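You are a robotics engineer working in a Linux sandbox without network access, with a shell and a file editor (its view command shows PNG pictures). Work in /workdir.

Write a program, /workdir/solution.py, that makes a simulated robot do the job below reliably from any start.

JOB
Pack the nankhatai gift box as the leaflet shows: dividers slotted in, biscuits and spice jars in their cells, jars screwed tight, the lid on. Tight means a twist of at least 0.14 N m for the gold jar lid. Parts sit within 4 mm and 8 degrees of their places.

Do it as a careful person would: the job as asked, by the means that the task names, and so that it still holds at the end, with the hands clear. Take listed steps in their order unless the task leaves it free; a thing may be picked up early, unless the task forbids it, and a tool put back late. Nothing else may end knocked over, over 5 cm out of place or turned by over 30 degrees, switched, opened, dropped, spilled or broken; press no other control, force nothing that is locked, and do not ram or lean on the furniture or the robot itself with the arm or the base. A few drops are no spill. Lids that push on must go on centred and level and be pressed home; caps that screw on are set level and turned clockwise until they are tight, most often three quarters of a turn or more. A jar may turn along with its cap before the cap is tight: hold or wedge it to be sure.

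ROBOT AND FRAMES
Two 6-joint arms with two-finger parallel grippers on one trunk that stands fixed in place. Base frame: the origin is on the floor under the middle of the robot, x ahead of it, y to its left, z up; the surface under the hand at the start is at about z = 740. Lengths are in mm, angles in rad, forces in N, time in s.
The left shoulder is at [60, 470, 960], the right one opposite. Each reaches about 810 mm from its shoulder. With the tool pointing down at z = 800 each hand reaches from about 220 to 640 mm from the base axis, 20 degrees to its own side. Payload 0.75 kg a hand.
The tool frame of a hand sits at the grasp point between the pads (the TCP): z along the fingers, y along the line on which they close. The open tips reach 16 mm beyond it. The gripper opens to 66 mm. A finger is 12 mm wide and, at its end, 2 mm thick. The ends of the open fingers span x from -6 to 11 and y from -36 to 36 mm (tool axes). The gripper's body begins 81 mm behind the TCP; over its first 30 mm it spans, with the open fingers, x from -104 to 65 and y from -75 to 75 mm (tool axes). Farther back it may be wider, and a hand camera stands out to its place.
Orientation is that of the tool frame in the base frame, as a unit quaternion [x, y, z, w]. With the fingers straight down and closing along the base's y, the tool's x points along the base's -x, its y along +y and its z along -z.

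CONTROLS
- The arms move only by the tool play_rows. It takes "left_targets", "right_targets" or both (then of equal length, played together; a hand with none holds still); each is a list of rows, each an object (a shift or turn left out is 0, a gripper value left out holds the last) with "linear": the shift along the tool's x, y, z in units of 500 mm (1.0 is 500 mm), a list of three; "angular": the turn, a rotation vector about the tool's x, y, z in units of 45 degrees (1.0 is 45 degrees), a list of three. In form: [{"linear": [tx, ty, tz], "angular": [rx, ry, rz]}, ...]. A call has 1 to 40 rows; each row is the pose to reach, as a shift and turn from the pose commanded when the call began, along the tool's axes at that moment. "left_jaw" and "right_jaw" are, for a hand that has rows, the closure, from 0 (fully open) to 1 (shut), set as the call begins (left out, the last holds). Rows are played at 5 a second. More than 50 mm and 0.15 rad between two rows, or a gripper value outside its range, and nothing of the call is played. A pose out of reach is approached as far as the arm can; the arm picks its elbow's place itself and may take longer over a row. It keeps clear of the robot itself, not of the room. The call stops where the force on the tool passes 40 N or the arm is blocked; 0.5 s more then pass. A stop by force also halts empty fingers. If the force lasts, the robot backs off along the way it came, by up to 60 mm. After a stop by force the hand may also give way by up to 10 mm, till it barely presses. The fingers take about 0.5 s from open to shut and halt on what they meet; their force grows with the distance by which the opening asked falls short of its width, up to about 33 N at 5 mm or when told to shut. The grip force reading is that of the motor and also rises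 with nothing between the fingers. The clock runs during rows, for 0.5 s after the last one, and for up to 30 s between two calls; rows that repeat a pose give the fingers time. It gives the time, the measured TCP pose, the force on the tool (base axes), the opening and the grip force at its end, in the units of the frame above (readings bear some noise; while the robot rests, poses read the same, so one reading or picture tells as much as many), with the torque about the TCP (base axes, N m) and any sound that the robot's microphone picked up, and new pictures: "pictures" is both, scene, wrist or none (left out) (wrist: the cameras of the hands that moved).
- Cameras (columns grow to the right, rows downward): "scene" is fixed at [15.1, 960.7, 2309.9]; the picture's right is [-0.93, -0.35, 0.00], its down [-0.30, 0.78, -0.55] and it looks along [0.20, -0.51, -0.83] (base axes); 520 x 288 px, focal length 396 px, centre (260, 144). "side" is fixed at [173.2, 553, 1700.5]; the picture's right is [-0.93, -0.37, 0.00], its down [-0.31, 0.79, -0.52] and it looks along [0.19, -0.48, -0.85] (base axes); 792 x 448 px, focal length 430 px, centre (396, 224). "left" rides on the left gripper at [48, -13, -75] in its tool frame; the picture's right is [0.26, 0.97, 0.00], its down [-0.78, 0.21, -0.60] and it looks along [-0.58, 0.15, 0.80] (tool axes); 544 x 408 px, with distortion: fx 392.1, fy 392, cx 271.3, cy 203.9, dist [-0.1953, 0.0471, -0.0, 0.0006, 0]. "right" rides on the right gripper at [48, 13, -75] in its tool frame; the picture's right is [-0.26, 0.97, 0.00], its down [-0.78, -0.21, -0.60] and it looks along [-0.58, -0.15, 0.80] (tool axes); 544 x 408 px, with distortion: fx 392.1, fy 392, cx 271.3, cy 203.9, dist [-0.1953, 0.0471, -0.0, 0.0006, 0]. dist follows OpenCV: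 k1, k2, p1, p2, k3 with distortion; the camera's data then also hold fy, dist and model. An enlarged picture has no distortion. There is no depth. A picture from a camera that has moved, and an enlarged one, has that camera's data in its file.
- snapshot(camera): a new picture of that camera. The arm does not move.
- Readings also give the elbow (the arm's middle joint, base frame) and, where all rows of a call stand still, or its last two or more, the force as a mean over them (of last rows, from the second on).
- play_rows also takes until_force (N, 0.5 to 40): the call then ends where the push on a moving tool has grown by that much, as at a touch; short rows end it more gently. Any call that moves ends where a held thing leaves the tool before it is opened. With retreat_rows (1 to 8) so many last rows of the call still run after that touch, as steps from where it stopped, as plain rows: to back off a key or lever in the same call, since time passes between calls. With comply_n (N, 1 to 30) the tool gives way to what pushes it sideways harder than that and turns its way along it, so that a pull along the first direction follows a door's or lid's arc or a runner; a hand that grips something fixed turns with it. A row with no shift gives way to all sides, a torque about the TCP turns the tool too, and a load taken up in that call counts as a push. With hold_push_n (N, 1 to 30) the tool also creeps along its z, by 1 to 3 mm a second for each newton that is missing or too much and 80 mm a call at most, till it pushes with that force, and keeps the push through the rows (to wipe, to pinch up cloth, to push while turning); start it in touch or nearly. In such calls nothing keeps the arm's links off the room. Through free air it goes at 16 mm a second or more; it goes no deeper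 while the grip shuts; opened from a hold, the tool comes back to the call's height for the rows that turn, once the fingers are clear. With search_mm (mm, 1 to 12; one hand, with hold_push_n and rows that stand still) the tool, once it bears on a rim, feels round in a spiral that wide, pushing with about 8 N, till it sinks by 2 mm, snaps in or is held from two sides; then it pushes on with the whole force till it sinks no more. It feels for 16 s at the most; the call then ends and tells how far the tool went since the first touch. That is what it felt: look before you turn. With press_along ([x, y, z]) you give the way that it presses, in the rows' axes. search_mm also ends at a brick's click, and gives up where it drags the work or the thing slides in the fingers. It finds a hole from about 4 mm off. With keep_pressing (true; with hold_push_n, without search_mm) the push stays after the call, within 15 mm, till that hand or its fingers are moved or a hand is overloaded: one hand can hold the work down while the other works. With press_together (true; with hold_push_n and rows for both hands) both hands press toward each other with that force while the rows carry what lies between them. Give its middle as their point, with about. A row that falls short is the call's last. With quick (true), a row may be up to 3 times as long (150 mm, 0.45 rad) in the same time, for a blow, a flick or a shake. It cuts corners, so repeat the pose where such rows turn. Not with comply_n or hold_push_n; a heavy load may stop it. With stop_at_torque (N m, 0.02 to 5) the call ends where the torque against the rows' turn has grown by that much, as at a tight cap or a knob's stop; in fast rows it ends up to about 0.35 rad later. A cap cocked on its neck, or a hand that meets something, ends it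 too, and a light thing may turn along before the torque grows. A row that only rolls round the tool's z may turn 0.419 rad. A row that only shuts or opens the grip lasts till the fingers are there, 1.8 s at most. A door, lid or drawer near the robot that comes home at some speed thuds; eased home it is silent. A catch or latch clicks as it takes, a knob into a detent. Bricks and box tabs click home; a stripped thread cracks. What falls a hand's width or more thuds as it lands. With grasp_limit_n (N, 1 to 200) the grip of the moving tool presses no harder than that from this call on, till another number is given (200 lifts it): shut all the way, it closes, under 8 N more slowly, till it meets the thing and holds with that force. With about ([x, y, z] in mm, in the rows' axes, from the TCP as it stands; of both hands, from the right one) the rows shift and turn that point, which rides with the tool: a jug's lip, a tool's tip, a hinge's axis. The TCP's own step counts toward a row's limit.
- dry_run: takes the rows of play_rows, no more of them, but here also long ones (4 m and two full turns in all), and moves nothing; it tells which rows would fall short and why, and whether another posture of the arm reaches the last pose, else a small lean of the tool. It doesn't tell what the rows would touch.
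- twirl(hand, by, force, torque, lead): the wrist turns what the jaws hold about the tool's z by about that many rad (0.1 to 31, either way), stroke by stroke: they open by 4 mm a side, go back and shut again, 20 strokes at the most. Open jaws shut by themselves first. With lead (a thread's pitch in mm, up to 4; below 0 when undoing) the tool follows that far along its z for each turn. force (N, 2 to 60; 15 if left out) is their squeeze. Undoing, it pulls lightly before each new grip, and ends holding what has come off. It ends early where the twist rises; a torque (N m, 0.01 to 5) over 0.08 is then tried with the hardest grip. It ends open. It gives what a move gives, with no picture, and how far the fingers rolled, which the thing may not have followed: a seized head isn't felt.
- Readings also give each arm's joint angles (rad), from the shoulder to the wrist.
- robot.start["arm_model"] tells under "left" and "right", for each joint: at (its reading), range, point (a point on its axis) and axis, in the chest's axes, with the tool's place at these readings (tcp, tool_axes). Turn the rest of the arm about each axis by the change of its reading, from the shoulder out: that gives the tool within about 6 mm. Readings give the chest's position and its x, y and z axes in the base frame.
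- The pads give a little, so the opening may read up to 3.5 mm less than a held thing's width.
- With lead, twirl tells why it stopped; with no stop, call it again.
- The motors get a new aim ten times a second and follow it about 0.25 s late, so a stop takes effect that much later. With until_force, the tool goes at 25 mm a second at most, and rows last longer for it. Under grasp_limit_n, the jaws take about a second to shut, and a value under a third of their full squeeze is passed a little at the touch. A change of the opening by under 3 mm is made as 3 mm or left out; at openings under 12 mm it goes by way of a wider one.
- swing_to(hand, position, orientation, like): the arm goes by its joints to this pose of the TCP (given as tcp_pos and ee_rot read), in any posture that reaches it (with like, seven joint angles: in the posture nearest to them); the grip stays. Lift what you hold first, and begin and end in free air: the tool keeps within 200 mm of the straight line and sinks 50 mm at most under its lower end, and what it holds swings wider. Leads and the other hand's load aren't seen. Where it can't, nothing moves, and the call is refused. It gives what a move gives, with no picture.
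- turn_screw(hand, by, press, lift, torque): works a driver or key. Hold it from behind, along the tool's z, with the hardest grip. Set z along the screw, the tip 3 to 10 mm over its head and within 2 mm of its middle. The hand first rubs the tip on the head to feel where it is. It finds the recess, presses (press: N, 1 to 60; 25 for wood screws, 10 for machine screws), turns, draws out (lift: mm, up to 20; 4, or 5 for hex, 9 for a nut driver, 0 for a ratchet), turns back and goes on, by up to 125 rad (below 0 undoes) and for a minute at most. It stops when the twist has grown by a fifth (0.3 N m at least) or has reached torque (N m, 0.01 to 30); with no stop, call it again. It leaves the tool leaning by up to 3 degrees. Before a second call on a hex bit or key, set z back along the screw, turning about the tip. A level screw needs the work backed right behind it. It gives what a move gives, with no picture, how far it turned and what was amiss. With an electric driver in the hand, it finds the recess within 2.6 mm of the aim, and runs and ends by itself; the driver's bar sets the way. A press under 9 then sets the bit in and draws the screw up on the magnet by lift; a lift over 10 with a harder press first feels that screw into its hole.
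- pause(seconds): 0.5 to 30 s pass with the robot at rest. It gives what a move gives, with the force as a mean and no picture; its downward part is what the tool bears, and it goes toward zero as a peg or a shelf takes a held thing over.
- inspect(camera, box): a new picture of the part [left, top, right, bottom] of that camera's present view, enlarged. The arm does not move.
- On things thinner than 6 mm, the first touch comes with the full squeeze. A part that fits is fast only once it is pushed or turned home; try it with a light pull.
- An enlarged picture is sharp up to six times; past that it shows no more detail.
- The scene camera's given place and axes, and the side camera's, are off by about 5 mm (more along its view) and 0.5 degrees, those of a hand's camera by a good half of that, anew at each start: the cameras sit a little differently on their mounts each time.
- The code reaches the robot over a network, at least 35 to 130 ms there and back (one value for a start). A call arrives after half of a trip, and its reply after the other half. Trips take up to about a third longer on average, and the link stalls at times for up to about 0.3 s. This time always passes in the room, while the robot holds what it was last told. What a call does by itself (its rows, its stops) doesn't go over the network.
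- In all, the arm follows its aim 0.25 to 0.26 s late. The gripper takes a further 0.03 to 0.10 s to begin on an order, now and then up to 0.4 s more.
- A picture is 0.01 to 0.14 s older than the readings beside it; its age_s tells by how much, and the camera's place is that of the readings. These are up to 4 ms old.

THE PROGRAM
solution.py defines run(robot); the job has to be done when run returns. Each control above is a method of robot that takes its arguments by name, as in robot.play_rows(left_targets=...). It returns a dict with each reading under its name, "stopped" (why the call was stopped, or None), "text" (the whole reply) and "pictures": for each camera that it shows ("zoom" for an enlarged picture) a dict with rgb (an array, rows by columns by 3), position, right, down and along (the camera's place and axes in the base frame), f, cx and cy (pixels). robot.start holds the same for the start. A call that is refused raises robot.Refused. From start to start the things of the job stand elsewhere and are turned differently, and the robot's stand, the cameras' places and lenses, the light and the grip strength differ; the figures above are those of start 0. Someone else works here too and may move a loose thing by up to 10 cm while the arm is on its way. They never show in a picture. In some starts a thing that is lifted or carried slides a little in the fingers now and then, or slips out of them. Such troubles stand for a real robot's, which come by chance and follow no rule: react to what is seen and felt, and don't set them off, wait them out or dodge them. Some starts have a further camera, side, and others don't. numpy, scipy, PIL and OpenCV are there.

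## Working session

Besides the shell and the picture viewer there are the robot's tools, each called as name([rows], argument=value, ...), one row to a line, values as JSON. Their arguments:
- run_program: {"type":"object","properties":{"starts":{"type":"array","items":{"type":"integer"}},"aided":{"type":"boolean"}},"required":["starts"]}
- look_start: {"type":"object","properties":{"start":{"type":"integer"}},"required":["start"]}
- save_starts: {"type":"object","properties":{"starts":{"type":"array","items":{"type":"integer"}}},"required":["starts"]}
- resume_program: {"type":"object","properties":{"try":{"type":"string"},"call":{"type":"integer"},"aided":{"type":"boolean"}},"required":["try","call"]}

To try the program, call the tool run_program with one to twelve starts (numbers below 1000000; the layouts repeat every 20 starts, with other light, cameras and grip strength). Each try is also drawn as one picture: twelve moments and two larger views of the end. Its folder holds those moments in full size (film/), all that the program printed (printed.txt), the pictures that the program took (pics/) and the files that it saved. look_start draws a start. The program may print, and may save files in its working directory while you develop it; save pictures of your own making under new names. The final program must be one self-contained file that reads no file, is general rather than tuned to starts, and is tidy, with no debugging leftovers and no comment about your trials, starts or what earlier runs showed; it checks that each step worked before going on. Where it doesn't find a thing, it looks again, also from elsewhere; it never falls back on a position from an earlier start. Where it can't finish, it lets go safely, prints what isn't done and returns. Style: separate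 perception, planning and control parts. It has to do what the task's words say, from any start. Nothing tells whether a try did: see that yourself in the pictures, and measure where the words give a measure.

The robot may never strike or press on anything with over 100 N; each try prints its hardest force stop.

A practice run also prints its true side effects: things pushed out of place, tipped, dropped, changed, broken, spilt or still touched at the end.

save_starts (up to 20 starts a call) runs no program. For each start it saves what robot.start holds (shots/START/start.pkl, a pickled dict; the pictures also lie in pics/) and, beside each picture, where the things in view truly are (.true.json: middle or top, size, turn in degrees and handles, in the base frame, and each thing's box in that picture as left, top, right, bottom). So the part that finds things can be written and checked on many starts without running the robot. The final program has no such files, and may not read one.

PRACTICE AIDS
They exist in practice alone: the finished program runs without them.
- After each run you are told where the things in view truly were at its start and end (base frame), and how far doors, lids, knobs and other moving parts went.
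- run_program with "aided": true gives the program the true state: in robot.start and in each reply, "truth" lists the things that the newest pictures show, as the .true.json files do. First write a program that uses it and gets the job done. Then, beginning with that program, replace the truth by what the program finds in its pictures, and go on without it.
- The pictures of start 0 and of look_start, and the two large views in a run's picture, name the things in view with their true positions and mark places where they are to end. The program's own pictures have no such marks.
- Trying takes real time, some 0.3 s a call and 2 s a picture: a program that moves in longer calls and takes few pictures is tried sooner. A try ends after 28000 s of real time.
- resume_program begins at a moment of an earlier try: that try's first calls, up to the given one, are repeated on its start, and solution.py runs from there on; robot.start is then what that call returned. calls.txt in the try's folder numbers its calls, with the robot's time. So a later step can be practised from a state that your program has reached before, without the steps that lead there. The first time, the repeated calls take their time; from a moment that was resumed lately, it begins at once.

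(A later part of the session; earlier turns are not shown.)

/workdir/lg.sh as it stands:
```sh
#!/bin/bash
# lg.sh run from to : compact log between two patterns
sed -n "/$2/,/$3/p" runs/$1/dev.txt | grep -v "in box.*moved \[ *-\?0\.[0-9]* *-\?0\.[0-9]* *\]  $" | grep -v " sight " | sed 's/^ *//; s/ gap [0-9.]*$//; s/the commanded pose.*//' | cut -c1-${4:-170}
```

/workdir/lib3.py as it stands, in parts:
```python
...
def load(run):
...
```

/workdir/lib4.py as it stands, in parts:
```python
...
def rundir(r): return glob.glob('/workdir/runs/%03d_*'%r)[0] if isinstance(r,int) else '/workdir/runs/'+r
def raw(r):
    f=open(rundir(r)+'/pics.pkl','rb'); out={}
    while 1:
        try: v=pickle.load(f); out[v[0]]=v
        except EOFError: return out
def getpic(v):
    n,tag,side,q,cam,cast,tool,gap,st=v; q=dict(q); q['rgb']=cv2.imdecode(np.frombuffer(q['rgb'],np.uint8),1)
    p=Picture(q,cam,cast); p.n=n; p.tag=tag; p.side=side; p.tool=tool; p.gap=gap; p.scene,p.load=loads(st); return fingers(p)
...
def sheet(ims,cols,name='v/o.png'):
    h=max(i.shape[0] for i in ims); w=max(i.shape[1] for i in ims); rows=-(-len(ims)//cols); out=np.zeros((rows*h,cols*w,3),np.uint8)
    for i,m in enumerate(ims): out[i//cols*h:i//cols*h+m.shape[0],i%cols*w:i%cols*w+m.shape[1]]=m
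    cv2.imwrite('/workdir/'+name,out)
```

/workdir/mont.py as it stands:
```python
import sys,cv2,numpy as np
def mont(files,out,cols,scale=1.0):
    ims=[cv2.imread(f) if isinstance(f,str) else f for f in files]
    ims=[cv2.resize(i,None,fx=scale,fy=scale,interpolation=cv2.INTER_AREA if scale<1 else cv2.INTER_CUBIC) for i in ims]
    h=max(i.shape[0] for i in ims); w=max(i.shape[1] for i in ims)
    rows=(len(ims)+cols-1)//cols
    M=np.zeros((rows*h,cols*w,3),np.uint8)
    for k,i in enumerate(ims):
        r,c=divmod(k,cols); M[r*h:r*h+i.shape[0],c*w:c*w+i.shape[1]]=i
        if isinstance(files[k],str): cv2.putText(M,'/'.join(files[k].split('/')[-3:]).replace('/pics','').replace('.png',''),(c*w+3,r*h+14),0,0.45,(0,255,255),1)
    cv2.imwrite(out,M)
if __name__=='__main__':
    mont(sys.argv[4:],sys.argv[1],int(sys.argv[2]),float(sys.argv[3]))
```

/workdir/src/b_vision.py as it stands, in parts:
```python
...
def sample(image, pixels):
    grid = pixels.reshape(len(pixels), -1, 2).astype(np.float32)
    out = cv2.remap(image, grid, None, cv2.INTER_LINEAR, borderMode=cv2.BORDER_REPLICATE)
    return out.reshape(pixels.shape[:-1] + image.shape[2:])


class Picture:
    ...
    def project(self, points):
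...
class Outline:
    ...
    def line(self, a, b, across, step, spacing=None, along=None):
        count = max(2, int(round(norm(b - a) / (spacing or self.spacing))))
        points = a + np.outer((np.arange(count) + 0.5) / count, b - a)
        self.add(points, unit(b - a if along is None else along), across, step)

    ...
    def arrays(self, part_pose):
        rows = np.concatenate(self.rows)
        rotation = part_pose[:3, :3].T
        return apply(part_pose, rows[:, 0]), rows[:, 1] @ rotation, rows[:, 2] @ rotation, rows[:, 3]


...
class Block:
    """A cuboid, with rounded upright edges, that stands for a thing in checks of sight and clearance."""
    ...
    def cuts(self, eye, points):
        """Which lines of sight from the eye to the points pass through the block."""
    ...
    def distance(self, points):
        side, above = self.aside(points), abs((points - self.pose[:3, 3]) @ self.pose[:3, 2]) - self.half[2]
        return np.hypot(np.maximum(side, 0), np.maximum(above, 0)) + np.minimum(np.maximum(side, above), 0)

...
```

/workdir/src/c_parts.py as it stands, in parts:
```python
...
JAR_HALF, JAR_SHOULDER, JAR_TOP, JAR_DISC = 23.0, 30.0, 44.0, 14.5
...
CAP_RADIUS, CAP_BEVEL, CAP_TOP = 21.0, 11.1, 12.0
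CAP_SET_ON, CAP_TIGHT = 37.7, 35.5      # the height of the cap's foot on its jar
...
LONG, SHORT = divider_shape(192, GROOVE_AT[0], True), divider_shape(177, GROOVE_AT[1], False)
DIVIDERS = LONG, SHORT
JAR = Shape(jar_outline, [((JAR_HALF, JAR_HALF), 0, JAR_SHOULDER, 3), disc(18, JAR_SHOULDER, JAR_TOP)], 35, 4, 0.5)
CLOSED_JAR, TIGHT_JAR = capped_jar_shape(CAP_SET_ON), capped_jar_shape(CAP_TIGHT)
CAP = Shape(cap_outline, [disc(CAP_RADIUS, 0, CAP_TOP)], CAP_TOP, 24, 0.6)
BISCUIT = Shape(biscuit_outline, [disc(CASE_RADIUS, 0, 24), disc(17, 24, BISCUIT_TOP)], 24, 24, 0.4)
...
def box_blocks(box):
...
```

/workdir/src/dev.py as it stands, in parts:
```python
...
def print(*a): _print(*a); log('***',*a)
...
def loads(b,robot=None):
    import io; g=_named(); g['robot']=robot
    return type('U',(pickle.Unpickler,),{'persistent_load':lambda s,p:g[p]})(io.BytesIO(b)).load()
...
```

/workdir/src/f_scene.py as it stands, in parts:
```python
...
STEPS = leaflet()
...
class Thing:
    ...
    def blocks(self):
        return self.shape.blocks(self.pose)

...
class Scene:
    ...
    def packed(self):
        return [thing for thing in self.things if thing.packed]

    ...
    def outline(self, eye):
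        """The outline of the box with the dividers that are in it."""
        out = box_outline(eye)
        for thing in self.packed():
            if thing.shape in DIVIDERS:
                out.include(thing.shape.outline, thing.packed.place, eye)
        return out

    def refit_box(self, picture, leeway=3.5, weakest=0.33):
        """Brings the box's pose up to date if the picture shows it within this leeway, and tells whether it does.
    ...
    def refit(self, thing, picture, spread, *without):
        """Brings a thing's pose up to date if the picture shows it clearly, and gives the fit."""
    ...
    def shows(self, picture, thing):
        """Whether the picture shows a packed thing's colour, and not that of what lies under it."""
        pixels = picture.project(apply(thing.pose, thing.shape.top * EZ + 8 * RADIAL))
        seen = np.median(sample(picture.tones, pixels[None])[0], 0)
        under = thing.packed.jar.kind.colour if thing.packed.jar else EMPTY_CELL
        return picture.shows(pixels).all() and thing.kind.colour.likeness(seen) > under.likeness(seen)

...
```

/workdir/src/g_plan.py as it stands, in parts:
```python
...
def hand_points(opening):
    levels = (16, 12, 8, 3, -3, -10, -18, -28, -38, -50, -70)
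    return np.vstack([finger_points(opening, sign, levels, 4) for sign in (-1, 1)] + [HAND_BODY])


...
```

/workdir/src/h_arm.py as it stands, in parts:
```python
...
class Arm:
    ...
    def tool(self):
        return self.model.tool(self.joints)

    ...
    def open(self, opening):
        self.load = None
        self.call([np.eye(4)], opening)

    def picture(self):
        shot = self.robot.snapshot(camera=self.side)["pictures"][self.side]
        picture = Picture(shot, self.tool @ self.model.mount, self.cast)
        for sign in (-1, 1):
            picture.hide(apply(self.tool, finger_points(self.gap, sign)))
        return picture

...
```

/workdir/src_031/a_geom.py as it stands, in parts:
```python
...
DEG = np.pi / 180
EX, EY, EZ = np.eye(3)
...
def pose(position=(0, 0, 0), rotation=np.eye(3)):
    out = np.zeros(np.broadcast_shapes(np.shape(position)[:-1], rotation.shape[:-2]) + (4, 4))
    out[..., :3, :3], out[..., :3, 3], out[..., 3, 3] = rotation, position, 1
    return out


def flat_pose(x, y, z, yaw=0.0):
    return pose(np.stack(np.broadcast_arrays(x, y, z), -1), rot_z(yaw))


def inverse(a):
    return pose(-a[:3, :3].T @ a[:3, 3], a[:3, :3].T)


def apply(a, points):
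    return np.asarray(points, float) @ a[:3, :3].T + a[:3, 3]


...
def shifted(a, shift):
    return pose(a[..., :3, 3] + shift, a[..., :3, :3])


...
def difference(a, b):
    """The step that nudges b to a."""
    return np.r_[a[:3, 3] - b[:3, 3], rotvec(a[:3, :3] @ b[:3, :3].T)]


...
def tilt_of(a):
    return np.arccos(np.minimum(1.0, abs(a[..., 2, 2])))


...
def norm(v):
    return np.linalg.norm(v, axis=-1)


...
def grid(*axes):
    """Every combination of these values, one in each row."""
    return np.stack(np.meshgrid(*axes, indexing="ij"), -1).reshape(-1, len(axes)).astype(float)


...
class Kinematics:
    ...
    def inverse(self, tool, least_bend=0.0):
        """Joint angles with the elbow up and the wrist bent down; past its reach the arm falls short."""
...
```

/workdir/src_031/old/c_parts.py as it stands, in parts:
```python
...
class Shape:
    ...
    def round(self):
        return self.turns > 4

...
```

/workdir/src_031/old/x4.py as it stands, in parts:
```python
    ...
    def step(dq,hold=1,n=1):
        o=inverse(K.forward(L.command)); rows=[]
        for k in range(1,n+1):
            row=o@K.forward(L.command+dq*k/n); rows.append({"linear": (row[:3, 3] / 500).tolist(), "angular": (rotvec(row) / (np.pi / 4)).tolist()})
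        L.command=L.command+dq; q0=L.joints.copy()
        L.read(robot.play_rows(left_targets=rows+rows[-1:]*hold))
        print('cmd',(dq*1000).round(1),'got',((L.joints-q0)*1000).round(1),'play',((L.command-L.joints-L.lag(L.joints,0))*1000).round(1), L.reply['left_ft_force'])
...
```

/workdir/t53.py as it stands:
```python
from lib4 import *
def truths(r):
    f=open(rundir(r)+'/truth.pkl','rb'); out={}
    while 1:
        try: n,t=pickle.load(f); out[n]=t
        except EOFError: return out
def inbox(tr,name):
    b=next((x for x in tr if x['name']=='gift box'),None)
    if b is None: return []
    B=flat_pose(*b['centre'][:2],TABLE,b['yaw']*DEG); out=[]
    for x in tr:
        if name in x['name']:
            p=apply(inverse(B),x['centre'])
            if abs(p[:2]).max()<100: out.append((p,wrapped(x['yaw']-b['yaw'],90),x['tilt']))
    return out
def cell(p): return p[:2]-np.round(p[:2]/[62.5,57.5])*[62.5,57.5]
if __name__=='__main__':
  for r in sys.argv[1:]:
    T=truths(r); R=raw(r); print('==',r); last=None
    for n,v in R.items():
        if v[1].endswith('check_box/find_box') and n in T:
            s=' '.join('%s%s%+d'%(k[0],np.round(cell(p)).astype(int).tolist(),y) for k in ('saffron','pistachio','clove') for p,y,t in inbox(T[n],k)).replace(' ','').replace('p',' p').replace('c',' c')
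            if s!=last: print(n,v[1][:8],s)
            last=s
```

```bash
cd /workdir; cat > t57.py <<'EOF'
from lib4 import *
import re
for r in sys.argv[1:]:
    R=raw(r); last=None
    for l in open(rundir(r)+'/dev.txt'):
        m=re.match(r'STEP (\d+)',l)
        if m: step=STEPS[int(m[1])]
        m=re.match(r'\s*p(\d+) held',l)
        if m: last=int(m[1])
        m=re.match(r'\s*lower (\S+) (\[.*\])',l)
        if m and step.kind.shape is BISCUIT:
            p=getpic(R[last]); sc=p.scene; th=p.load.thing; hold=p.load.hold
            cur=p.tool@inverse(hold); place=min(sc.box@step.place@th.shape.alike,key=lambda a:norm(difference(a,cur)[3:]))
            T=shifted(place,2.5*EZ)@hold; pts=hand_points(p.gap); P=apply(T,pts)
            out=[]
            for name,bl in [(t.kind.name[:9],b) for t in sc.things if t is not th for b in t.blocks()]+[('wall',b) for b in box_blocks(sc.box)[1:]]:
                d=bl.distance(P); k=d.argmin()
                if d[k]<5: out.append((round(d[k],1),name,pts[k].round().astype(int).tolist()))
            B=inverse(sc.box)@T; d=np.array(m[2][1:-1].split(),float)
            print(r[-3:],step.place[:2,3],'lower',m[1],'dev',sc.box[:3,:3].T@d[:3],'yaxis %.0f'%(np.arctan2(B[1,1],B[0,1])/DEG),'tilt %.0f'%(tilt_of(T)/DEG),'tips %.1f'%apply(hold,(2,0,16))[2],sorted(out)[:3])
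EOF
python3 t57.py 035_start111 035_start118 035_start110 035_start115
```

```text
111 [-62.5  57.5] lower 5.0 dev [ 2.9 -1.5  5. ] yaxis 180 tilt 13 tips 12.0 [(np.float64(1.1), 'wall', [-6, 29, 8]), (np.float64(1.3), 'short div', [-6, -29, 8])]
111 [  0.  -57.5] lower 5.5 dev [1.3 2.2 5.5] yaxis 45 tilt 6 tips 13.0 [(np.float64(1.1), 'long divi', [10, 27, 12]), (np.float64(3.0), 'short div', [10, -27, 12]), (np.float64(3.1), 'wall', [-6, -29, 8])]
111 [-62.5 -57.5] lower 1.9 dev [-0.9 -1.5  1.9] yaxis -45 tilt 6 tips 13.0 [(np.float64(1.9), 'long divi', [10, -28, 12]), (np.float64(2.7), 'wall', [-6, 29, 8]), (np.float64(3.7), 'saffron j', [13, -31, 3])]
111 [-62.5  57.5] lower 5.9 dev [ 2.7 -2.8  5.9] yaxis 135 tilt 12 tips 14.8 [(np.float64(2.9), 'wall', [-6, 29, 8]), (np.float64(3.2), 'long divi', [10, -27, 12]), (np.float64(4.2), 'short div', [-6, -29, 8])]
111 [-62.5  57.5] lower 4.8 dev [ 1.7 -0.9  4.8] yaxis 135 tilt 12 tips 14.8 [(np.float64(2.9), 'wall', [-6, 29, 8]), (np.float64(3.1), 'long divi', [10, -27, 12]), (np.float64(4.2), 'short div', [-6, -29, 8])]
111 [ 62.5 -57.5] lower 6.8 dev [0.2 1.  6.8] yaxis 135 tilt 12 tips 13.8 [(np.float64(1.5), 'wall', [11, -29, 8]), (np.float64(3.5), 'long divi', [-5, 27, 12]), (np.float64(3.7), 'short div', [11, 29, 8])]
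111 [ 62.5 -57.5] lower 1.9 dev [-1.2 -1.   1.9] yaxis 135 tilt 12 tips 13.6 [(np.float64(1.3), 'wall', [11, -29, 8]), (np.float64(3.4), 'short div', [11, 29, 8]), (np.float64(3.5), 'long divi', [-5, 27, 12])]
111 [ 0.  57.5] lower 1.9 dev [-1.6  0.1  1.9] yaxis 135 tilt 12 tips 14.5 [(np.float64(2.1), 'long divi', [10, -27, 12]), (np.float64(3.2), 'wall', [-6, 29, 8]), (np.float64(4.1), 'short div', [10, 27, 12])]
111 [62.5 57.5] lower 3.3 dev [-1.5 -1.9  3.3] yaxis -150 tilt 12 tips 13.5 [(np.float64(2.1), 'short div', [-6, 29, 8]), (np.float64(2.4), 'wall', [10, -27, 12])]
118 [62.5 57.5] lower 2.6 dev [0.6 1.2 2.6] yaxis -135 tilt 12 tips 14.1 [(np.float64(2.2), 'wall', [-6, -29, 8]), (np.float64(2.7), 'long divi', [10, 28, 12]), (np.float64(3.9), 'short div', [-6, 29, 8])]
118 [ 0.  57.5] lower 2.5 dev [1.4 0.4 2.5] yaxis -30 tilt 12 tips 16.0 [(np.float64(2.5), 'short div', [10, 28, 12]), (np.float64(4.1), 'short div', [-5, -28, 12])]
118 [-62.5  57.5] lower 1.8 dev [0.  0.9 1.8] yaxis -135 tilt 6 tips 13.8 [(np.float64(2.4), 'long divi', [10, 27, 12]), (np.float64(2.9), 'wall', [-6, -29, 8]), (np.float64(4.6), 'wall', [-6, 29, 8])]
118 [-62.5 -57.5] lower 5.3 dev [ 0.4 -0.9  5.3] yaxis -165 tilt 16 tips 16.2 [(np.float64(1.7), 'wall', [-5, 27, 12]), (np.float64(4.2), 'short div', [9, -26, 16])]
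118 [  0.  -57.5] lower 3.1 dev [ 1.5 -0.8  3.1] yaxis 30 tilt 12 tips 12.9 [(np.float64(1.4), 'short div', [10, -27, 12]), (np.float64(2.6), 'short div', [-6, 29, 8])]
118 [ 62.5 -57.5] lower 2.2 dev [-2.2 -0.9  2.2] yaxis 150 tilt 12 tips 12.9 [(np.float64(0.9), 'wall', [-6, -29, 8]), (np.float64(2.2), 'short div', [10, 27, 12])]
110 [-62.5  57.5] lower 3.8 dev [-0.3  0.9  3.8] yaxis -30 tilt 12 tips 12.6 [(np.float64(1.3), 'wall', [-6, -29, 8]), (np.float64(2.0), 'short div', [10, 27, 12]), (np.float64(4.3), 'long divi', [-8, 31, 3])]
110 [-62.5 -57.5] lower 4.2 dev [1.9 1.1 4.2] yaxis 45 tilt 12 tips 14.8 [(np.float64(2.4), 'long divi', [10, 28, 12]), (np.float64(2.9), 'wall', [-6, -29, 8]), (np.float64(4.0), 'short div', [-6, 29, 8])]
110 [ 0.  57.5] lower 3.7 dev [ 0.6 -0.8  3.7] yaxis -30 tilt 12 tips 15.4 [(np.float64(2.9), 'short div', [9, 26, 16]), (np.float64(3.1), 'short div', [-6, -29, 8])]
110 [ 62.5 -57.5] lower 6.2 dev [ 1.2 -0.9  6.2] yaxis 45 tilt 6 tips 15.0 [(np.float64(2.3), 'long divi', [10, 27, 12]), (np.float64(3.5), 'wall', [-5, -27, 12]), (np.float64(4.8), 'short div', [10, -27, 12])]
110 [ 62.5 -57.5] lower 2.3 dev [ 0.5 -1.   2.3] yaxis -45 tilt 6 tips 15.1 [(np.float64(2.4), 'long divi', [10, -27, 12]), (np.float64(3.5), 'wall', [-5, 27, 12]), (np.float64(4.7), 'wall', [10, 27, 12])]
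110 [  0.  -57.5] lower 2.5 dev [ 1.4 -0.7  2.5] yaxis 45 tilt 12 tips 14.6 [(np.float64(2.6), 'wall', [-6, -29, 8]), (np.float64(2.7), 'long divi', [10, 27, 12]), (np.float64(4.4), 'short div', [-6, 29, 8])]
110 [62.5 57.5] lower 5.6 dev [-0.1 -0.2  5.6] yaxis 30 tilt 6 tips 13.3 [(np.float64(0.7), 'short div', [10, -27, 12]), (np.float64(3.0), 'wall', [-6, 29, 8]), (np.float64(4.7), 'wall', [10, 27, 12])]
110 [62.5 57.5] lower 3.3 dev [ 0.2 -0.3  3.3] yaxis 30 tilt 6 tips 13.3 [(np.float64(0.8), 'short div', [10, -27, 12]), (np.float64(2.8), 'wall', [-6, 29, 8]), (np.float64(4.6), 'wall', [10, 27, 12])]
115 [ 62.5 -57.5] lower 3.9 dev [-1.6  1.4  3.9] yaxis 45 tilt 12 tips 13.7 [(np.float64(2.4), 'wall', [-6, -29, 8]), (np.float64(2.6), 'long divi', [10, 27, 12]), (np.float64(4.2), 'short div', [10, -27, 12])]
115 [  0.  -57.5] lower 2.8 dev [ 0.6 -0.   2.8] yaxis -150 tilt 18 tips 16.1 [(np.float64(2.8), 'pistachio', [-16, -24, -18]), (np.float64(2.9), 'short div', [-6, 29, 8]), (np.float64(3.2), 'short div', [9, -26, 16])]
115 [-62.5  57.5] lower 6.4 dev [ 0.7 -1.6  6.4] yaxis 135 tilt 12 tips 15.4 [(np.float64(3.5), 'long divi', [10, -27, 12]), (np.float64(3.5), 'wall', [-6, 29, 8]), (np.float64(5.0), 'short div', [-6, -29, 8])]
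115 [-62.5  57.5] lower 0.8 dev [-2.5  1.2  0.8] yaxis 135 tilt 12 tips 15.3 [(np.float64(3.5), 'long divi', [10, -27, 12]), (np.float64(3.5), 'wall', [-6, 29, 8])]
```

```bash
cd /workdir; cat > t58.py <<'EOF'
from t53 import *
import re,collections
for r in sys.argv[1:]:
    T=truths(r); R=raw(r); out=collections.defaultdict(list)
    for l in open(rundir(r)+'/dev.txt'):
        m=re.match(r'\s*p(\d+) in box (\w+) (jar) (\d+)/(\d+) \[(.*?)\] moved \[.*?\] (BAD)?',l)
        if not m or int(m[1]) not in T: continue
        n=int(m[1]); d=np.array(m[6].split(),float); c=inbox(T[n],m[2]); sc,_=loads(R[n][8])
        t=next((t for t in sc.things if t.kind.name.startswith(m[2])),None)
        if not c or t is None or t.shape is not TIGHT_JAR: continue
        out[m[2]].append('%s%+d/%+.0f%s'%('c' if 'measure' in R[n][1] else '',c[0][1],d[5],'?' if m[7] else ''))
    for k,v in out.items(): print(r[-3:],k,' '.join(v))
EOF
python3 t58.py 035_start111 035_start118 035_start110 035_start115
```

```text
111 pistachio -4/-0 -4/-1 -4/-3 -5/-5 c-5/-7 c-5/-6? +2/-1 +3/+0 c+2/+0 c+2/-2 +2/-3 +2/-3 c+2/-4 c+2/-3 +2/-4 c+3/-4 c+3/-3
111 saffron -4/-2 -4/-2 -5/-2 -5/-2 -4/-2 -4/-2 -4/-3 -4/-4 -4/-2 c-4/-2 -4/-3 -4/-3 c-3/-4 c-3/-3
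111 clove c-6/+1 -6/+2 -5/+3 c-6/+2 c-6/-2 c-5/-3 -5/-4 -5/-5 c-5/-5 c-5/-4 c+0/-1 c+0/-0 +0/-1 c+1/-0 c+1/-2
118 saffron -7/-0 -7/-2 -7/-2 -6/-2 -6/-4 -7/-4 -6/-4 -6/-4 -6/-5 -7/-3 -7/-5 -7/-6 c-7/-5
118 pistachio -5/-2 -6/-2 -5/-1 -5/-1 -5/-1 -5/-3 c-5/-1 c-5/-0 -6/-2 -5/-1 c-6/+0
118 clove -6/+0 -6/-3 -6/-4 -5/-4 c-6/-5 c-6/-5 -6/-5 -6/-5 c-6/-4
110 clove -6/-2 c-6/-1 c-6/-5 +1/+1 c+1/+2 +1/+2 +1/+2 +1/+2 c+1/+2 c+1/+2 +1/+2 c+1/+3 c+1/+2 +1/+2 c+1/+2 c+1/+1 c+1/+2 +1/+2
110 pistachio -5/+1 -5/+0 -5/-1 c-5/-2 c-5/-6 c-5/-9 c-5/-8 -16/-2? -16/-1? -16/-0? -16/-1? -16/-1? -13/+0?
110 saffron -6/-4 -6/-6 -6/-6 c-6/-4? c-6/-6 +1/+0 c+1/-2 c+1/-2 +2/+0 +2/-1 +2/-1 +2/-2 +2/-2 +2/-3 +2/-3
115 saffron -6/-2 -6/-4 -5/-5 c-6/-4 c-5/-3 -5/-3 -5/-2 c-5/-2 -6/-1 -5/-1
115 pistachio -5/-3 -4/-6 -5/-6 -4/-8 c-4/-9 c-4/-9 +4/-1 +4/-0 +3/-1 +4/-1
115 clove -5/-2 c-6/-2 c-6/-1 -6/+0 -6/+1 c-6/+3 -6/+2 -6/+2
```

```bash
cd /workdir; cat > t59.py <<'EOF'
from t53 import *
r=sys.argv[1]; R=raw(r); ims=[]
for a in sys.argv[2:]:
    n,name=a.split(':'); p=getpic(R[int(n)]); t=next(t for t in p.scene.things if t.kind.name.startswith(name))
    c=p.project(t.middle); s=60*p.focal[0]/norm(t.middle-p.camera[:3,3])*0.8; k=220/s
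    M=np.array([[k,0,220-k*c[0]],[0,k,220-k*c[1]]])
    im=cv2.warpAffine(p.rgb.astype(np.uint8)[...,::-1].copy(),M,(440,440),flags=cv2.INTER_CUBIC); im2=im.copy()
    pts=t.shape.outline(apply(inverse(t.pose),p.camera[:3,3])).arrays(t.pose)[0]
    for q in p.project(pts)@M[:,:2].T+M[:,2]: cv2.circle(im2,tuple(np.round(q).astype(int).tolist()),1,(0,0,255),-1)
    ims+=[im,im2]
sheet(ims,4)
EOF
python3 t59.py 035_start111 93:pist 107:clove 102:saff 92:pist
```

```text
(no output)
```

View /workdir/v/o.png

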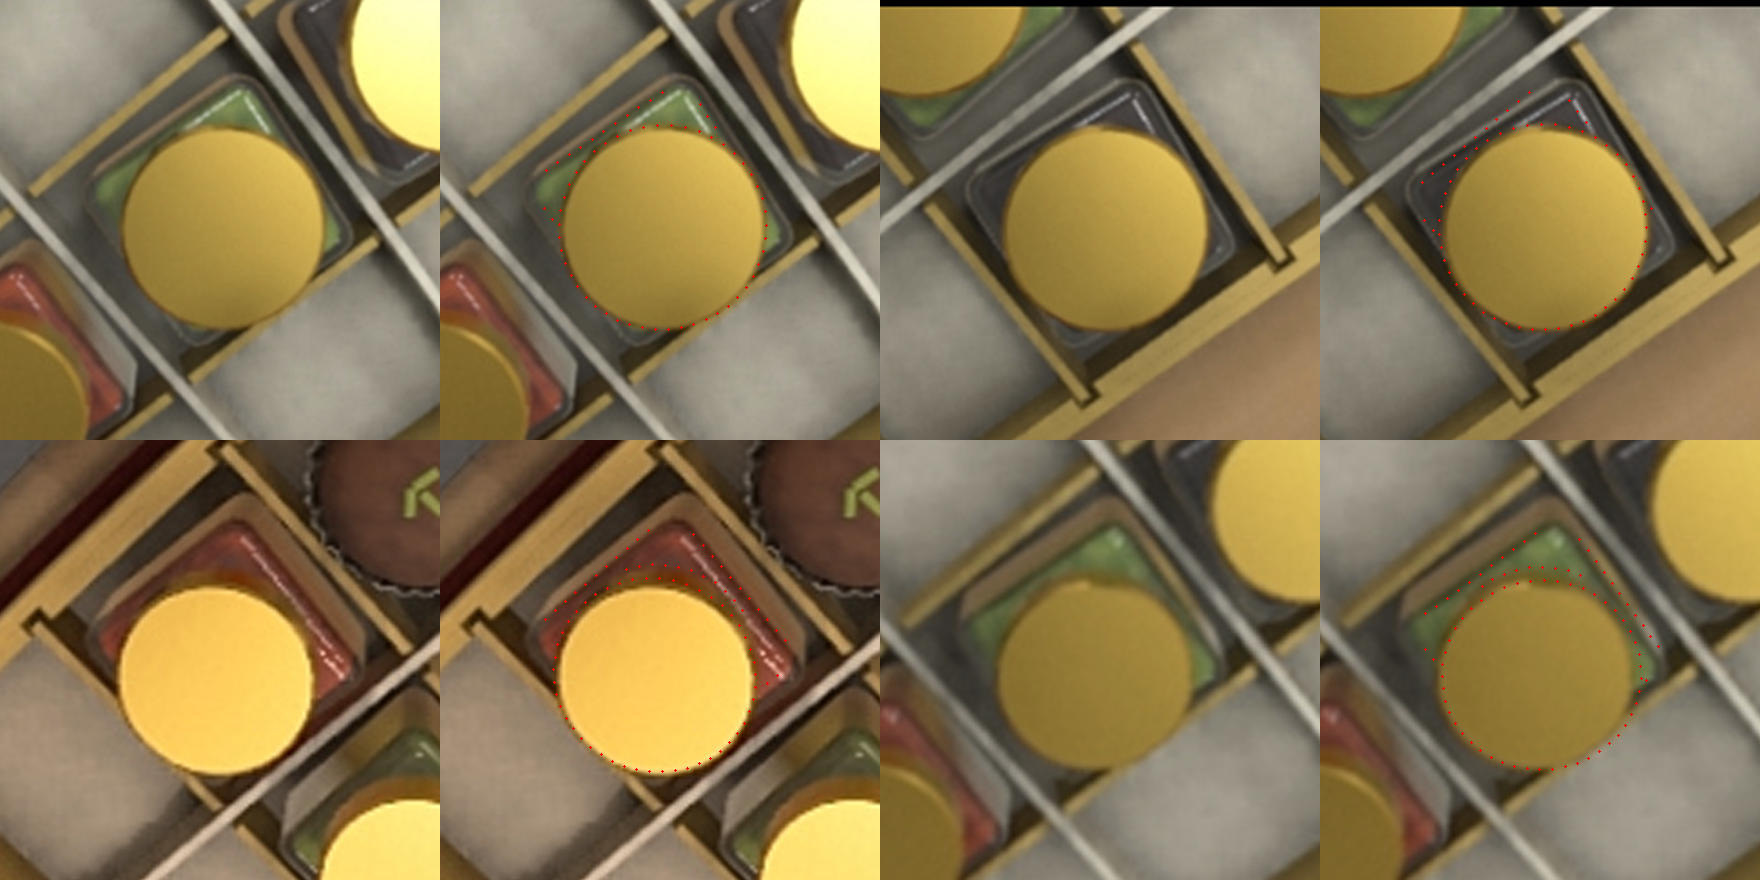

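```bash
cd /workdir; cat > t60.py <<'EOF'
from t53 import *
import re,collections
def jar_turn(picture, jar, half=24.5, z=JAR_SHOULDER-1, pw=1.0, inner=15):
    eye=picture.camera[:3,3]; line=np.arange(-half,half+.1,0.5); yaws=np.arange(-24,24.1,1)*DEG; scores=[]
    cap=Block(jar@pose((CAP_TIGHT+6)*EZ),np.array([22.5,22.5,7.5]),22.5)
    flat=grid(line,line,[z]).reshape(len(line),len(line),3)
    for yaw in yaws:
        points=apply(jar@flat_pose(0,0,0,yaw),flat); px=picture.project(points)
        ok=picture.shows(px)
        for h in (CAP_TIGHT,CAP_TIGHT+CAP_TOP):
            at=points+(eye-points)*((jar[2,3]+h-points[...,2:])/(eye[2]-points[...,2:]))
            ok&=norm(at[...,:2]-jar[:2,3])>22.5
        t=sample(picture.tones,px)*[1,1,1]; s=0
        for im,m in ((t,ok),(t.swapaxes(0,1),ok.T)):
            g=(im[2:]-im[:-2]); m=m[2:]&m[:-2]&(abs(line[1:-1])>inner)[:,None]&(abs(line)<21)[None]
            g=g/(norm(g)[...,None]+0.05)**pw
            s+=(((g*m[...,None]).sum(1)**2).sum(-1)/(m.sum(1)+10)).sum()
        scores.append(s)
    return yaws[np.argmax(scores)]
if __name__=='__main__':
  C=[]
  for r in sys.argv[1:]:
    T=truths(r); R=raw(r)
    for l in open(rundir(r)+'/dev.txt'):
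        m=re.match(r'\s*p(\d+) in box (\w+) (jar) (\d+)/(\d+) \[(.*?)\] moved \[.*?\] (BAD)?',l)
        if not m or int(m[1]) not in T: continue
        n=int(m[1]); d=np.array(m[6].split(),float); c=inbox(T[n],m[2]); p=getpic(R[n]); sc=p.scene
        t=next((t for t in sc.things if t.kind.name.startswith(m[2])),None)
        if not c or t is None or t.shape is not TIGHT_JAR: continue
        sc.refit_box(p); J=sc.box@t.packed.place@pose((d[0],d[1],0)); C.append((r,n,m[2],'measure' in R[n][1],c[0][1],d[5],p,J))
  for kw in (dict(),dict(pw=0.5),dict(pw=0),dict(half=23.5),dict(half=23.5,pw=.5),dict(half=22,pw=.5),dict(inner=10,pw=.5,half=23.5)):
    e=np.array([jar_turn(c[6],c[7],**kw)/DEG-c[4] for c in C]); cl=np.array([c[3] for c in C])
    print(kw,len(e),'close: med %.1f mad %.1f max %.0f'%(np.median(e[cl]),np.median(abs(e[cl])),abs(e[cl]).max()),(abs(e[cl])>3).sum(),cl.sum(),'far: med %.1f mad %.1f max %.0f'%(np.median(e[~cl]),np.median(abs(e[~cl])),abs(e[~cl]).max()),(abs(e[~cl])>3).sum())
EOF
python3 t60.py 035_start111 035_start118 035_start110 035_start115
```

```text
{} 153 close: med 0.0 mad 0.0 max 19 2 54 far: med 0.0 mad 0.0 max 25 3
{'pw': 0.5} 153 close: med 0.0 mad 0.0 max 19 2 54 far: med 0.0 mad 0.0 max 26 4
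{'pw': 0} 153 close: med 0.0 mad 1.0 max 19 3 54 far: med 0.0 mad 0.0 max 27 7
{'half': 23.5} 153 close: med 0.0 mad 0.0 max 19 2 54 far: med 0.0 mad 0.0 max 23 2
{'half': 23.5, 'pw': 0.5} 153 close: med 0.0 mad 0.0 max 19 2 54 far: med 0.0 mad 0.0 max 29 5
{'half': 22, 'pw': 0.5} 153 close: med 0.0 mad 0.0 max 23 10 54 far: med 0.0 mad 1.0 max 32 5
{'inner': 10, 'pw': 0.5, 'half': 23.5} 153 close: med 0.0 mad 0.0 max 21 2 54 far: med 0.0 mad 0.0 max 30 6
```

```bash
cd /workdir; cat > t61.py <<'EOF'
from t53 import *
import re,collections
def jar_turn(picture, jar, cap):
    line, yaws, scores = np.arange(-23.5, 23.6, 0.5), np.arange(-24, 25) * DEG, []
    along, across = grid(line, line).T
    for yaw in yaws:
        score=0
        for quarter in (0, np.pi / 2):
            points = apply(jar @ flat_pose(0, 0, JAR_SHOULDER - 1, yaw + quarter), np.c_[along, across, 0 * along])
            pixels = picture.project(points).reshape(len(line), -1, 2)
            seen = picture.shows(pixels) & ~cap.cuts(picture.camera[:3, 3], points).reshape(len(line), -1)
            t=sample(picture.tones,pixels); g=t[2:]-t[:-2]; m=seen[2:]&seen[:-2]&(abs(line[1:-1])>15)[:,None]&(abs(line)<21)
            g=g/(norm(g)[...,None]+0.05)
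            score+=(((g*m[...,None]).sum(1)**2).sum(-1)/(m.sum(1)+10)).sum()
        scores.append(score)
    return yaws[np.argmax(scores)]
import t60
if __name__=='__main__':
  C=[]
  for r in sys.argv[1:]:
    T=truths(r); R=raw(r)
    for l in open(rundir(r)+'/dev.txt'):
        m=re.match(r'\s*p(\d+) in box (\w+) (jar) (\d+)/(\d+) \[(.*?)\] moved \[.*?\] (BAD)?',l)
        if not m or int(m[1]) not in T: continue
        n=int(m[1]); d=np.array(m[6].split(),float); c=inbox(T[n],m[2]); p=getpic(R[n]); sc=p.scene
        t=next((t for t in sc.things if t.kind.name.startswith(m[2])),None)
        if not c or t is None or t.shape is not TIGHT_JAR: continue
        sc.refit_box(p); J=sc.box@t.packed.place@pose((d[0],d[1],0)); C.append((r,n,m[2],'measure' in R[n][1],c[0][1],c[0][2],p,J))
  t0=time.time(); e=np.array([t60.jar_turn(c[6],c[7],half=23.5)/DEG-c[4] for c in C]); print((time.time()-t0)/len(C),np.unique(e.round(),return_counts=True))
  for c,x in zip(C,e):
      if abs(x)>2: print(c[:6],x)
EOF
python3 t61.py 035_start111 035_start118 035_start110 035_start115 035_start116
```

```text
0.12414760107085818 (array([-19., -18.,  -7.,  -3.,  -1.,   0.,   1.,   2.,   5.,   8.,  22.,  23.]), array([  1,   1,   1,   1,  21, 112,  26,   1,   1,   1,   1,   1]))
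('035_start118', 135, 'clove', True, -6.0, 0) 8.0
('035_start110', 139, 'pistachio', False, -16.0, 37) 22.0
('035_start110', 145, 'pistachio', False, -16.0, 37) 23.0
('035_start115', 122, 'saffron', True, -5.0, 0) -19.0
('035_start116', 92, 'saffron', False, -5.0, 0) -7.0
('035_start116', 95, 'saffron', False, -6.0, 0) 5.0
('035_start116', 105, 'pistachio', False, 3.0, 0) -3.0
('035_start116', 108, 'clove', True, -6.0, 0) -18.0
```

```bash
cd /workdir; cat > t62.py <<'EOF'
from t53 import *
import re,collections
S=collections.defaultdict(list)
names={id(v):k for k,v in dict(JAR=JAR,CLOSED=CLOSED_JAR,TIGHT=TIGHT_JAR,CAP=CAP,BIS=BISCUIT,LONG=LONG,SHORT=SHORT).items()}
for r in sys.argv[1:]:
    R=raw(r)
    for n,v in R.items():
        if not v[1].endswith('check_box/find_box'): continue
        p=getpic(v); sc=p.scene
        if not sc.refit_box(p,leeway=40): continue
        for t in sc.packed():
            f=sc.refit(t,p,t.play); k=names.get(id(t.shape),'?')
            S[k,t.kind.name[:5]].append((f.share,f.matched,t.shape in DIVIDERS or sc.shows(p,t),r[-3:],n))
for k,v in sorted(S.items()):
    a=np.array([x[0] for x in v]); print(k,len(v),(np.percentile(a,[0,5,20,50])*100).round(),'unshown',sum(not x[2] for x in v),[(x[3],x[4],round(x[0],2)) for x in sorted(v)[:3]])
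EOF
python3 t62.py 035_start{111,118,110,115,116,103,107}
```

```text
('BIS', 'carda') 31 [40. 48. 55. 62.] unshown 9 [('111', 127, 0.4), ('111', 121, 0.48), ('118', 133, 0.48)]
('BIS', 'cocoa') 40 [43. 44. 47. 54.] unshown 3 [('110', 106, 0.43), ('110', 145, 0.43), ('110', 110, 0.44)]
('BIS', 'rose ') 33 [47. 52. 54. 57.] unshown 0 [('111', 140, 0.47), ('110', 145, 0.52), ('115', 115, 0.52)]
('CAP', 'jar l') 21 [78. 78. 81. 87.] unshown 0 [('107', 89, 0.78), ('118', 93, 0.78), ('115', 86, 0.79)]
('CLOSED', 'clove') 21 [57. 61. 64. 73.] unshown 0 [('103', 99, 0.57), ('103', 97, 0.61), ('103', 93, 0.63)]
('CLOSED', 'pista') 25 [33. 54. 64. 70.] unshown 0 [('103', 99, 0.33), ('110', 91, 0.53), ('103', 93, 0.57)]
('CLOSED', 'saffr') 21 [45. 48. 57. 75.] unshown 3 [('107', 93, 0.45), ('107', 97, 0.48), ('107', 91, 0.51)]
('JAR', 'clove') 32 [40. 46. 57. 69.] unshown 0 [('111', 79, 0.4), ('110', 78, 0.45), ('111', 69, 0.47)]
('JAR', 'pista') 23 [55. 59. 66. 72.] unshown 0 [('107', 71, 0.55), ('115', 81, 0.58), ('111', 69, 0.62)]
('JAR', 'saffr') 32 [50. 74. 80. 86.] unshown 0 [('111', 74, 0.5), ('107', 77, 0.73), ('110', 65, 0.75)]
('LONG', 'long ') 266 [38. 55. 67. 79.] unshown 0 [('118', 105, 0.38), ('103', 80, 0.43), ('116', 103, 0.45)]
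('SHORT', 'short') 237 [53. 67. 69. 75.] unshown 0 [('111', 102, 0.53), ('111', 138, 0.54), ('103', 99, 0.57)]
('TIGHT', 'clove') 44 [60. 64. 72. 76.] unshown 22 [('118', 105, 0.6), ('118', 109, 0.63), ('115', 98, 0.63)]
('TIGHT', 'pista') 48 [20. 23. 61. 69.] unshown 0 [('110', 139, 0.2), ('110', 156, 0.22), ('110', 145, 0.23)]
('TIGHT', 'saffr') 52 [51. 54. 63. 71.] unshown 12 [('111', 111, 0.51), ('116', 92, 0.53), ('110', 134, 0.54)]
```

```bash
cd /workdir; ./lg.sh 035_start104 "STEP 2 " "END" 150 | grep -v "stops so far" | grep -v "^p[0-9]* box.*\] $" | head -110; cat shots/4/pics/000_scene.true.json | python3 -c "
import json,sys
d=json.load(sys.stdin)
for x in (d if isinstance(d,list) else d.get('things',d)): print({k:v for k,v in x.items() if k!='box'})" | cut -c1-200
```

```text
{'name': 'gift box', 'centre': [554.0, -53.0, 753.0], 'size': [212.0, 197.0, 27.0], 'yaw': -89.0, 'tilt': 0, 'foot_top_z': [740.0, 767.0]}
{'name': 'long divider', 'centre': [582.0, 232.0, 758.0], 'size': [192.0, 3.0, 21.0], 'yaw': -89.0, 'tilt': 0, 'foot_top_z': [748.0, 769.0]}
{'name': 'long divider', 'centre': [622.0, 233.0, 758.0], 'size': [192.0, 3.0, 21.0], 'yaw': -89.0, 'tilt': 0, 'foot_top_z': [748.0, 769.0]}
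{'name': 'short divider', 'centre': [662.0, 234.0, 758.0], 'size': [177.0, 3.0, 21.0], 'yaw': -89.0, 'tilt': 180, 'foot_top_z': [748.0, 769.0]}
{'name': 'short divider', 'centre': [702.0, 235.0, 758.0], 'size': [177.0, 3.0, 21.0], 'yaw': -89.0, 'tilt': 180, 'foot_top_z': [748.0, 769.0]}
{'name': 'square saffron jar', 'centre': [458.0, 238.0, 770.0], 'size': [46.0, 46.0, 44.0], 'yaw': 120.0, 'tilt': 0, 'foot_top_z': [748.0, 792.0]}
{'name': 'square pistachio jar', 'centre': [514.0, 150.0, 770.0], 'size': [46.0, 46.0, 44.0], 'yaw': -89.0, 'tilt': 0, 'foot_top_z': [748.0, 792.0]}
{'name': 'square clove jar', 'centre': [398.0, 401.0, 762.0], 'size': [46.0, 46.0, 44.0], 'yaw': -41.0, 'tilt': 0, 'foot_top_z': [740.0, 784.0]}
{'name': 'cardamom biscuit case', 'centre': [487.0, -305.0, 764.0], 'size': [49.0, 49.0, 33.0], 'yaw': -90.0, 'tilt': 0, 'foot_top_z': [748.0, 781.0]}
{'name': 'rose biscuit case', 'centre': [378.0, -190.0, 762.0], 'size': [49.0, 49.0, 33.0], 'yaw': 125.0, 'tilt': 19, 'foot_top_z': [736.0, 789.0]}
{'name': 'cocoa biscuit case', 'centre': [426.0, -474.0, 756.0], 'size': [49.0, 49.0, 33.0], 'yaw': 139.0, 'tilt': 0, 'foot_top_z': [740.0, 773.0]}
{'name': 'cocoa biscuit case', 'centre': [487.0, -223.0, 764.0], 'size': [49.0, 49.0, 33.0], 'yaw': -90.0, 'tilt': 0, 'foot_top_z': [748.0, 781.0]}
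{'name': 'rose biscuit case', 'centre': [487.0, -387.0, 764.0], 'size': [49.0, 49.0, 33.0], 'yaw': -90.0, 'tilt': 0, 'foot_top_z': [748.0, 781.0]}
{'name': 'cardamom biscuit case', 'centre': [405.0, -327.0, 764.0], 'size': [49.0, 49.0, 33.0], 'yaw': 114.0, 'tilt': 0, 'foot_top_z': [748.0, 781.0]}
{'name': 'gift box lid', 'centre': [632.0, -305.0, 786.0], 'size': [211.0, 196.0, 76.0], 'yaw': -90.0, 'tilt': 0, 'foot_top_z': [748.0, 824.0]}
{'name': 'gold jar lid', 'centre': [622.0, 449.0, 746.0], 'size': [42.0, 42.0, 12.0], 'yaw': -18.0, 'tilt': 0, 'foot_top_z': [740.0, 752.0]}
```

```bash
cd /workdir; grep -n "STEP\|\*\*\*" runs/035_start104/dev.txt | cut -c1-130; python3 - <<'EOF'
import pickle,json,glob,numpy as np
for s in range(20):
    d=json.load(open(f'/workdir/shots/{s}/pics/000_scene.true.json')); d=d if isinstance(d,list) else d['things']
    o=[]
    for x in d:
        if 'divider' in x['name']:
            n=np.array([-np.sin(np.radians(x['yaw'])),np.cos(np.radians(x['yaw']))]); 
            o.append('%s%d,%d/%d:%d'%(x['name'][0],*x['centre'][:2],x['yaw'],min(abs(n@(np.array(x['centre'][:2])-(60,470*np.sign(x['centre'][1])))),999)))
    print(s,' '.join(o))
EOF
```

```text
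26:STEP 0 long divider in its place call 124 t 207 real 336
51:STEP 1 long divider in its place call 157 t 273 real 415
75:STEP 3 short divider in its place call 186 t 335 real 487
84:*** Trouble: the left arm stopped: stopped in row 3 (left hand): the force on the tool passed its limit at 40 N (the readings a
87:*** More trouble: the left arm stopped: stopped in row 4 (left hand): the force on the tool passed its limit at 40 N (the readi
88:STEP 3 short divider in its place call 197 t 355 real 513
99:*** Trouble: the short divider is no longer where it was.
110:STEP 3 short divider in its place call 215 t 390 real 559
140:*** The short divider has caught on something.
155:*** The short divider has caught on something.
176:*** The short divider has caught on something.
197:*** The short divider has caught on something.
214:*** The short divider has caught on something.
217:*** Trouble: the short divider won't go in.
229:STEP 3 short divider in its place call 283 t 506 real 717
262:*** The short divider has caught on something.
290:*** The short divider has caught on something.
309:*** The short divider has caught on something.
326:*** The short divider has caught on something.
354:*** The short divider has caught on something.
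357:*** Trouble: the short divider won't go in.
370:*** Not done: short divider in its place; short divider in its place; saffron jar in its place; pistachio jar in its place; cl
0 l480,300/-90:420 l520,300/-90:460 s560,300/-90:500 s600,300/-90:540
1 l490,185/-94:448 l530,182/-94:488 s570,180/-94:528 s610,177/-94:569
2 l480,300/-90:420 l520,300/-90:460 s560,300/-90:500 s600,300/-90:540
3 l480,250/-90:420 l520,250/-90:460 s560,250/-90:500 s600,250/-90:540
4 l582,232/-89:517 l622,233/-89:557 s662,234/-89:597 s702,235/-89:637
5 l490,344/-91:432 l530,343/-91:472 s570,342/-91:512 s610,341/-91:552
6 l480,300/-90:420 l520,300/-90:460 s560,300/-90:500 s600,300/-90:540
7 l480,400/-90:420 l520,400/-90:460 s560,400/-90:500 s600,400/-90:540
8 l480,350/-90:420 l520,350/-90:460 s560,350/-90:500 s600,350/-90:540
9 l480,300/-90:420 l520,300/-90:460 s560,300/-90:500 s600,300/-90:540
10 l480,200/-90:420 l520,200/-90:460 s560,200/-90:500 s600,200/-90:540
11 l480,400/-90:420 l520,400/-90:460 s560,400/-90:500 s600,400/-90:540
12 l480,300/-90:420 l520,300/-90:460 s560,300/-90:500 s600,300/-90:540
13 l480,350/-90:420 l520,350/-90:460 s560,350/-90:500 s600,350/-90:540
14 l476,240/-91:419 l516,239/-91:459 s556,238/-91:499 s596,237/-91:539
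15 l530,350/-90:470 l570,350/-90:510 s610,350/-90:550 s650,350/-90:590
16 l530,350/-90:470 l570,350/-90:510 s610,350/-90:550 s650,350/-90:590
17 l530,200/-90:470 l570,200/-90:510 s610,200/-90:550 s650,200/-90:590
18 l580,350/-90:520 l620,350/-90:560 s660,350/-90:600 s700,350/-90:640
19 l480,300/-90:420 l520,300/-90:460 s560,300/-90:500 s600,300/-90:540
```

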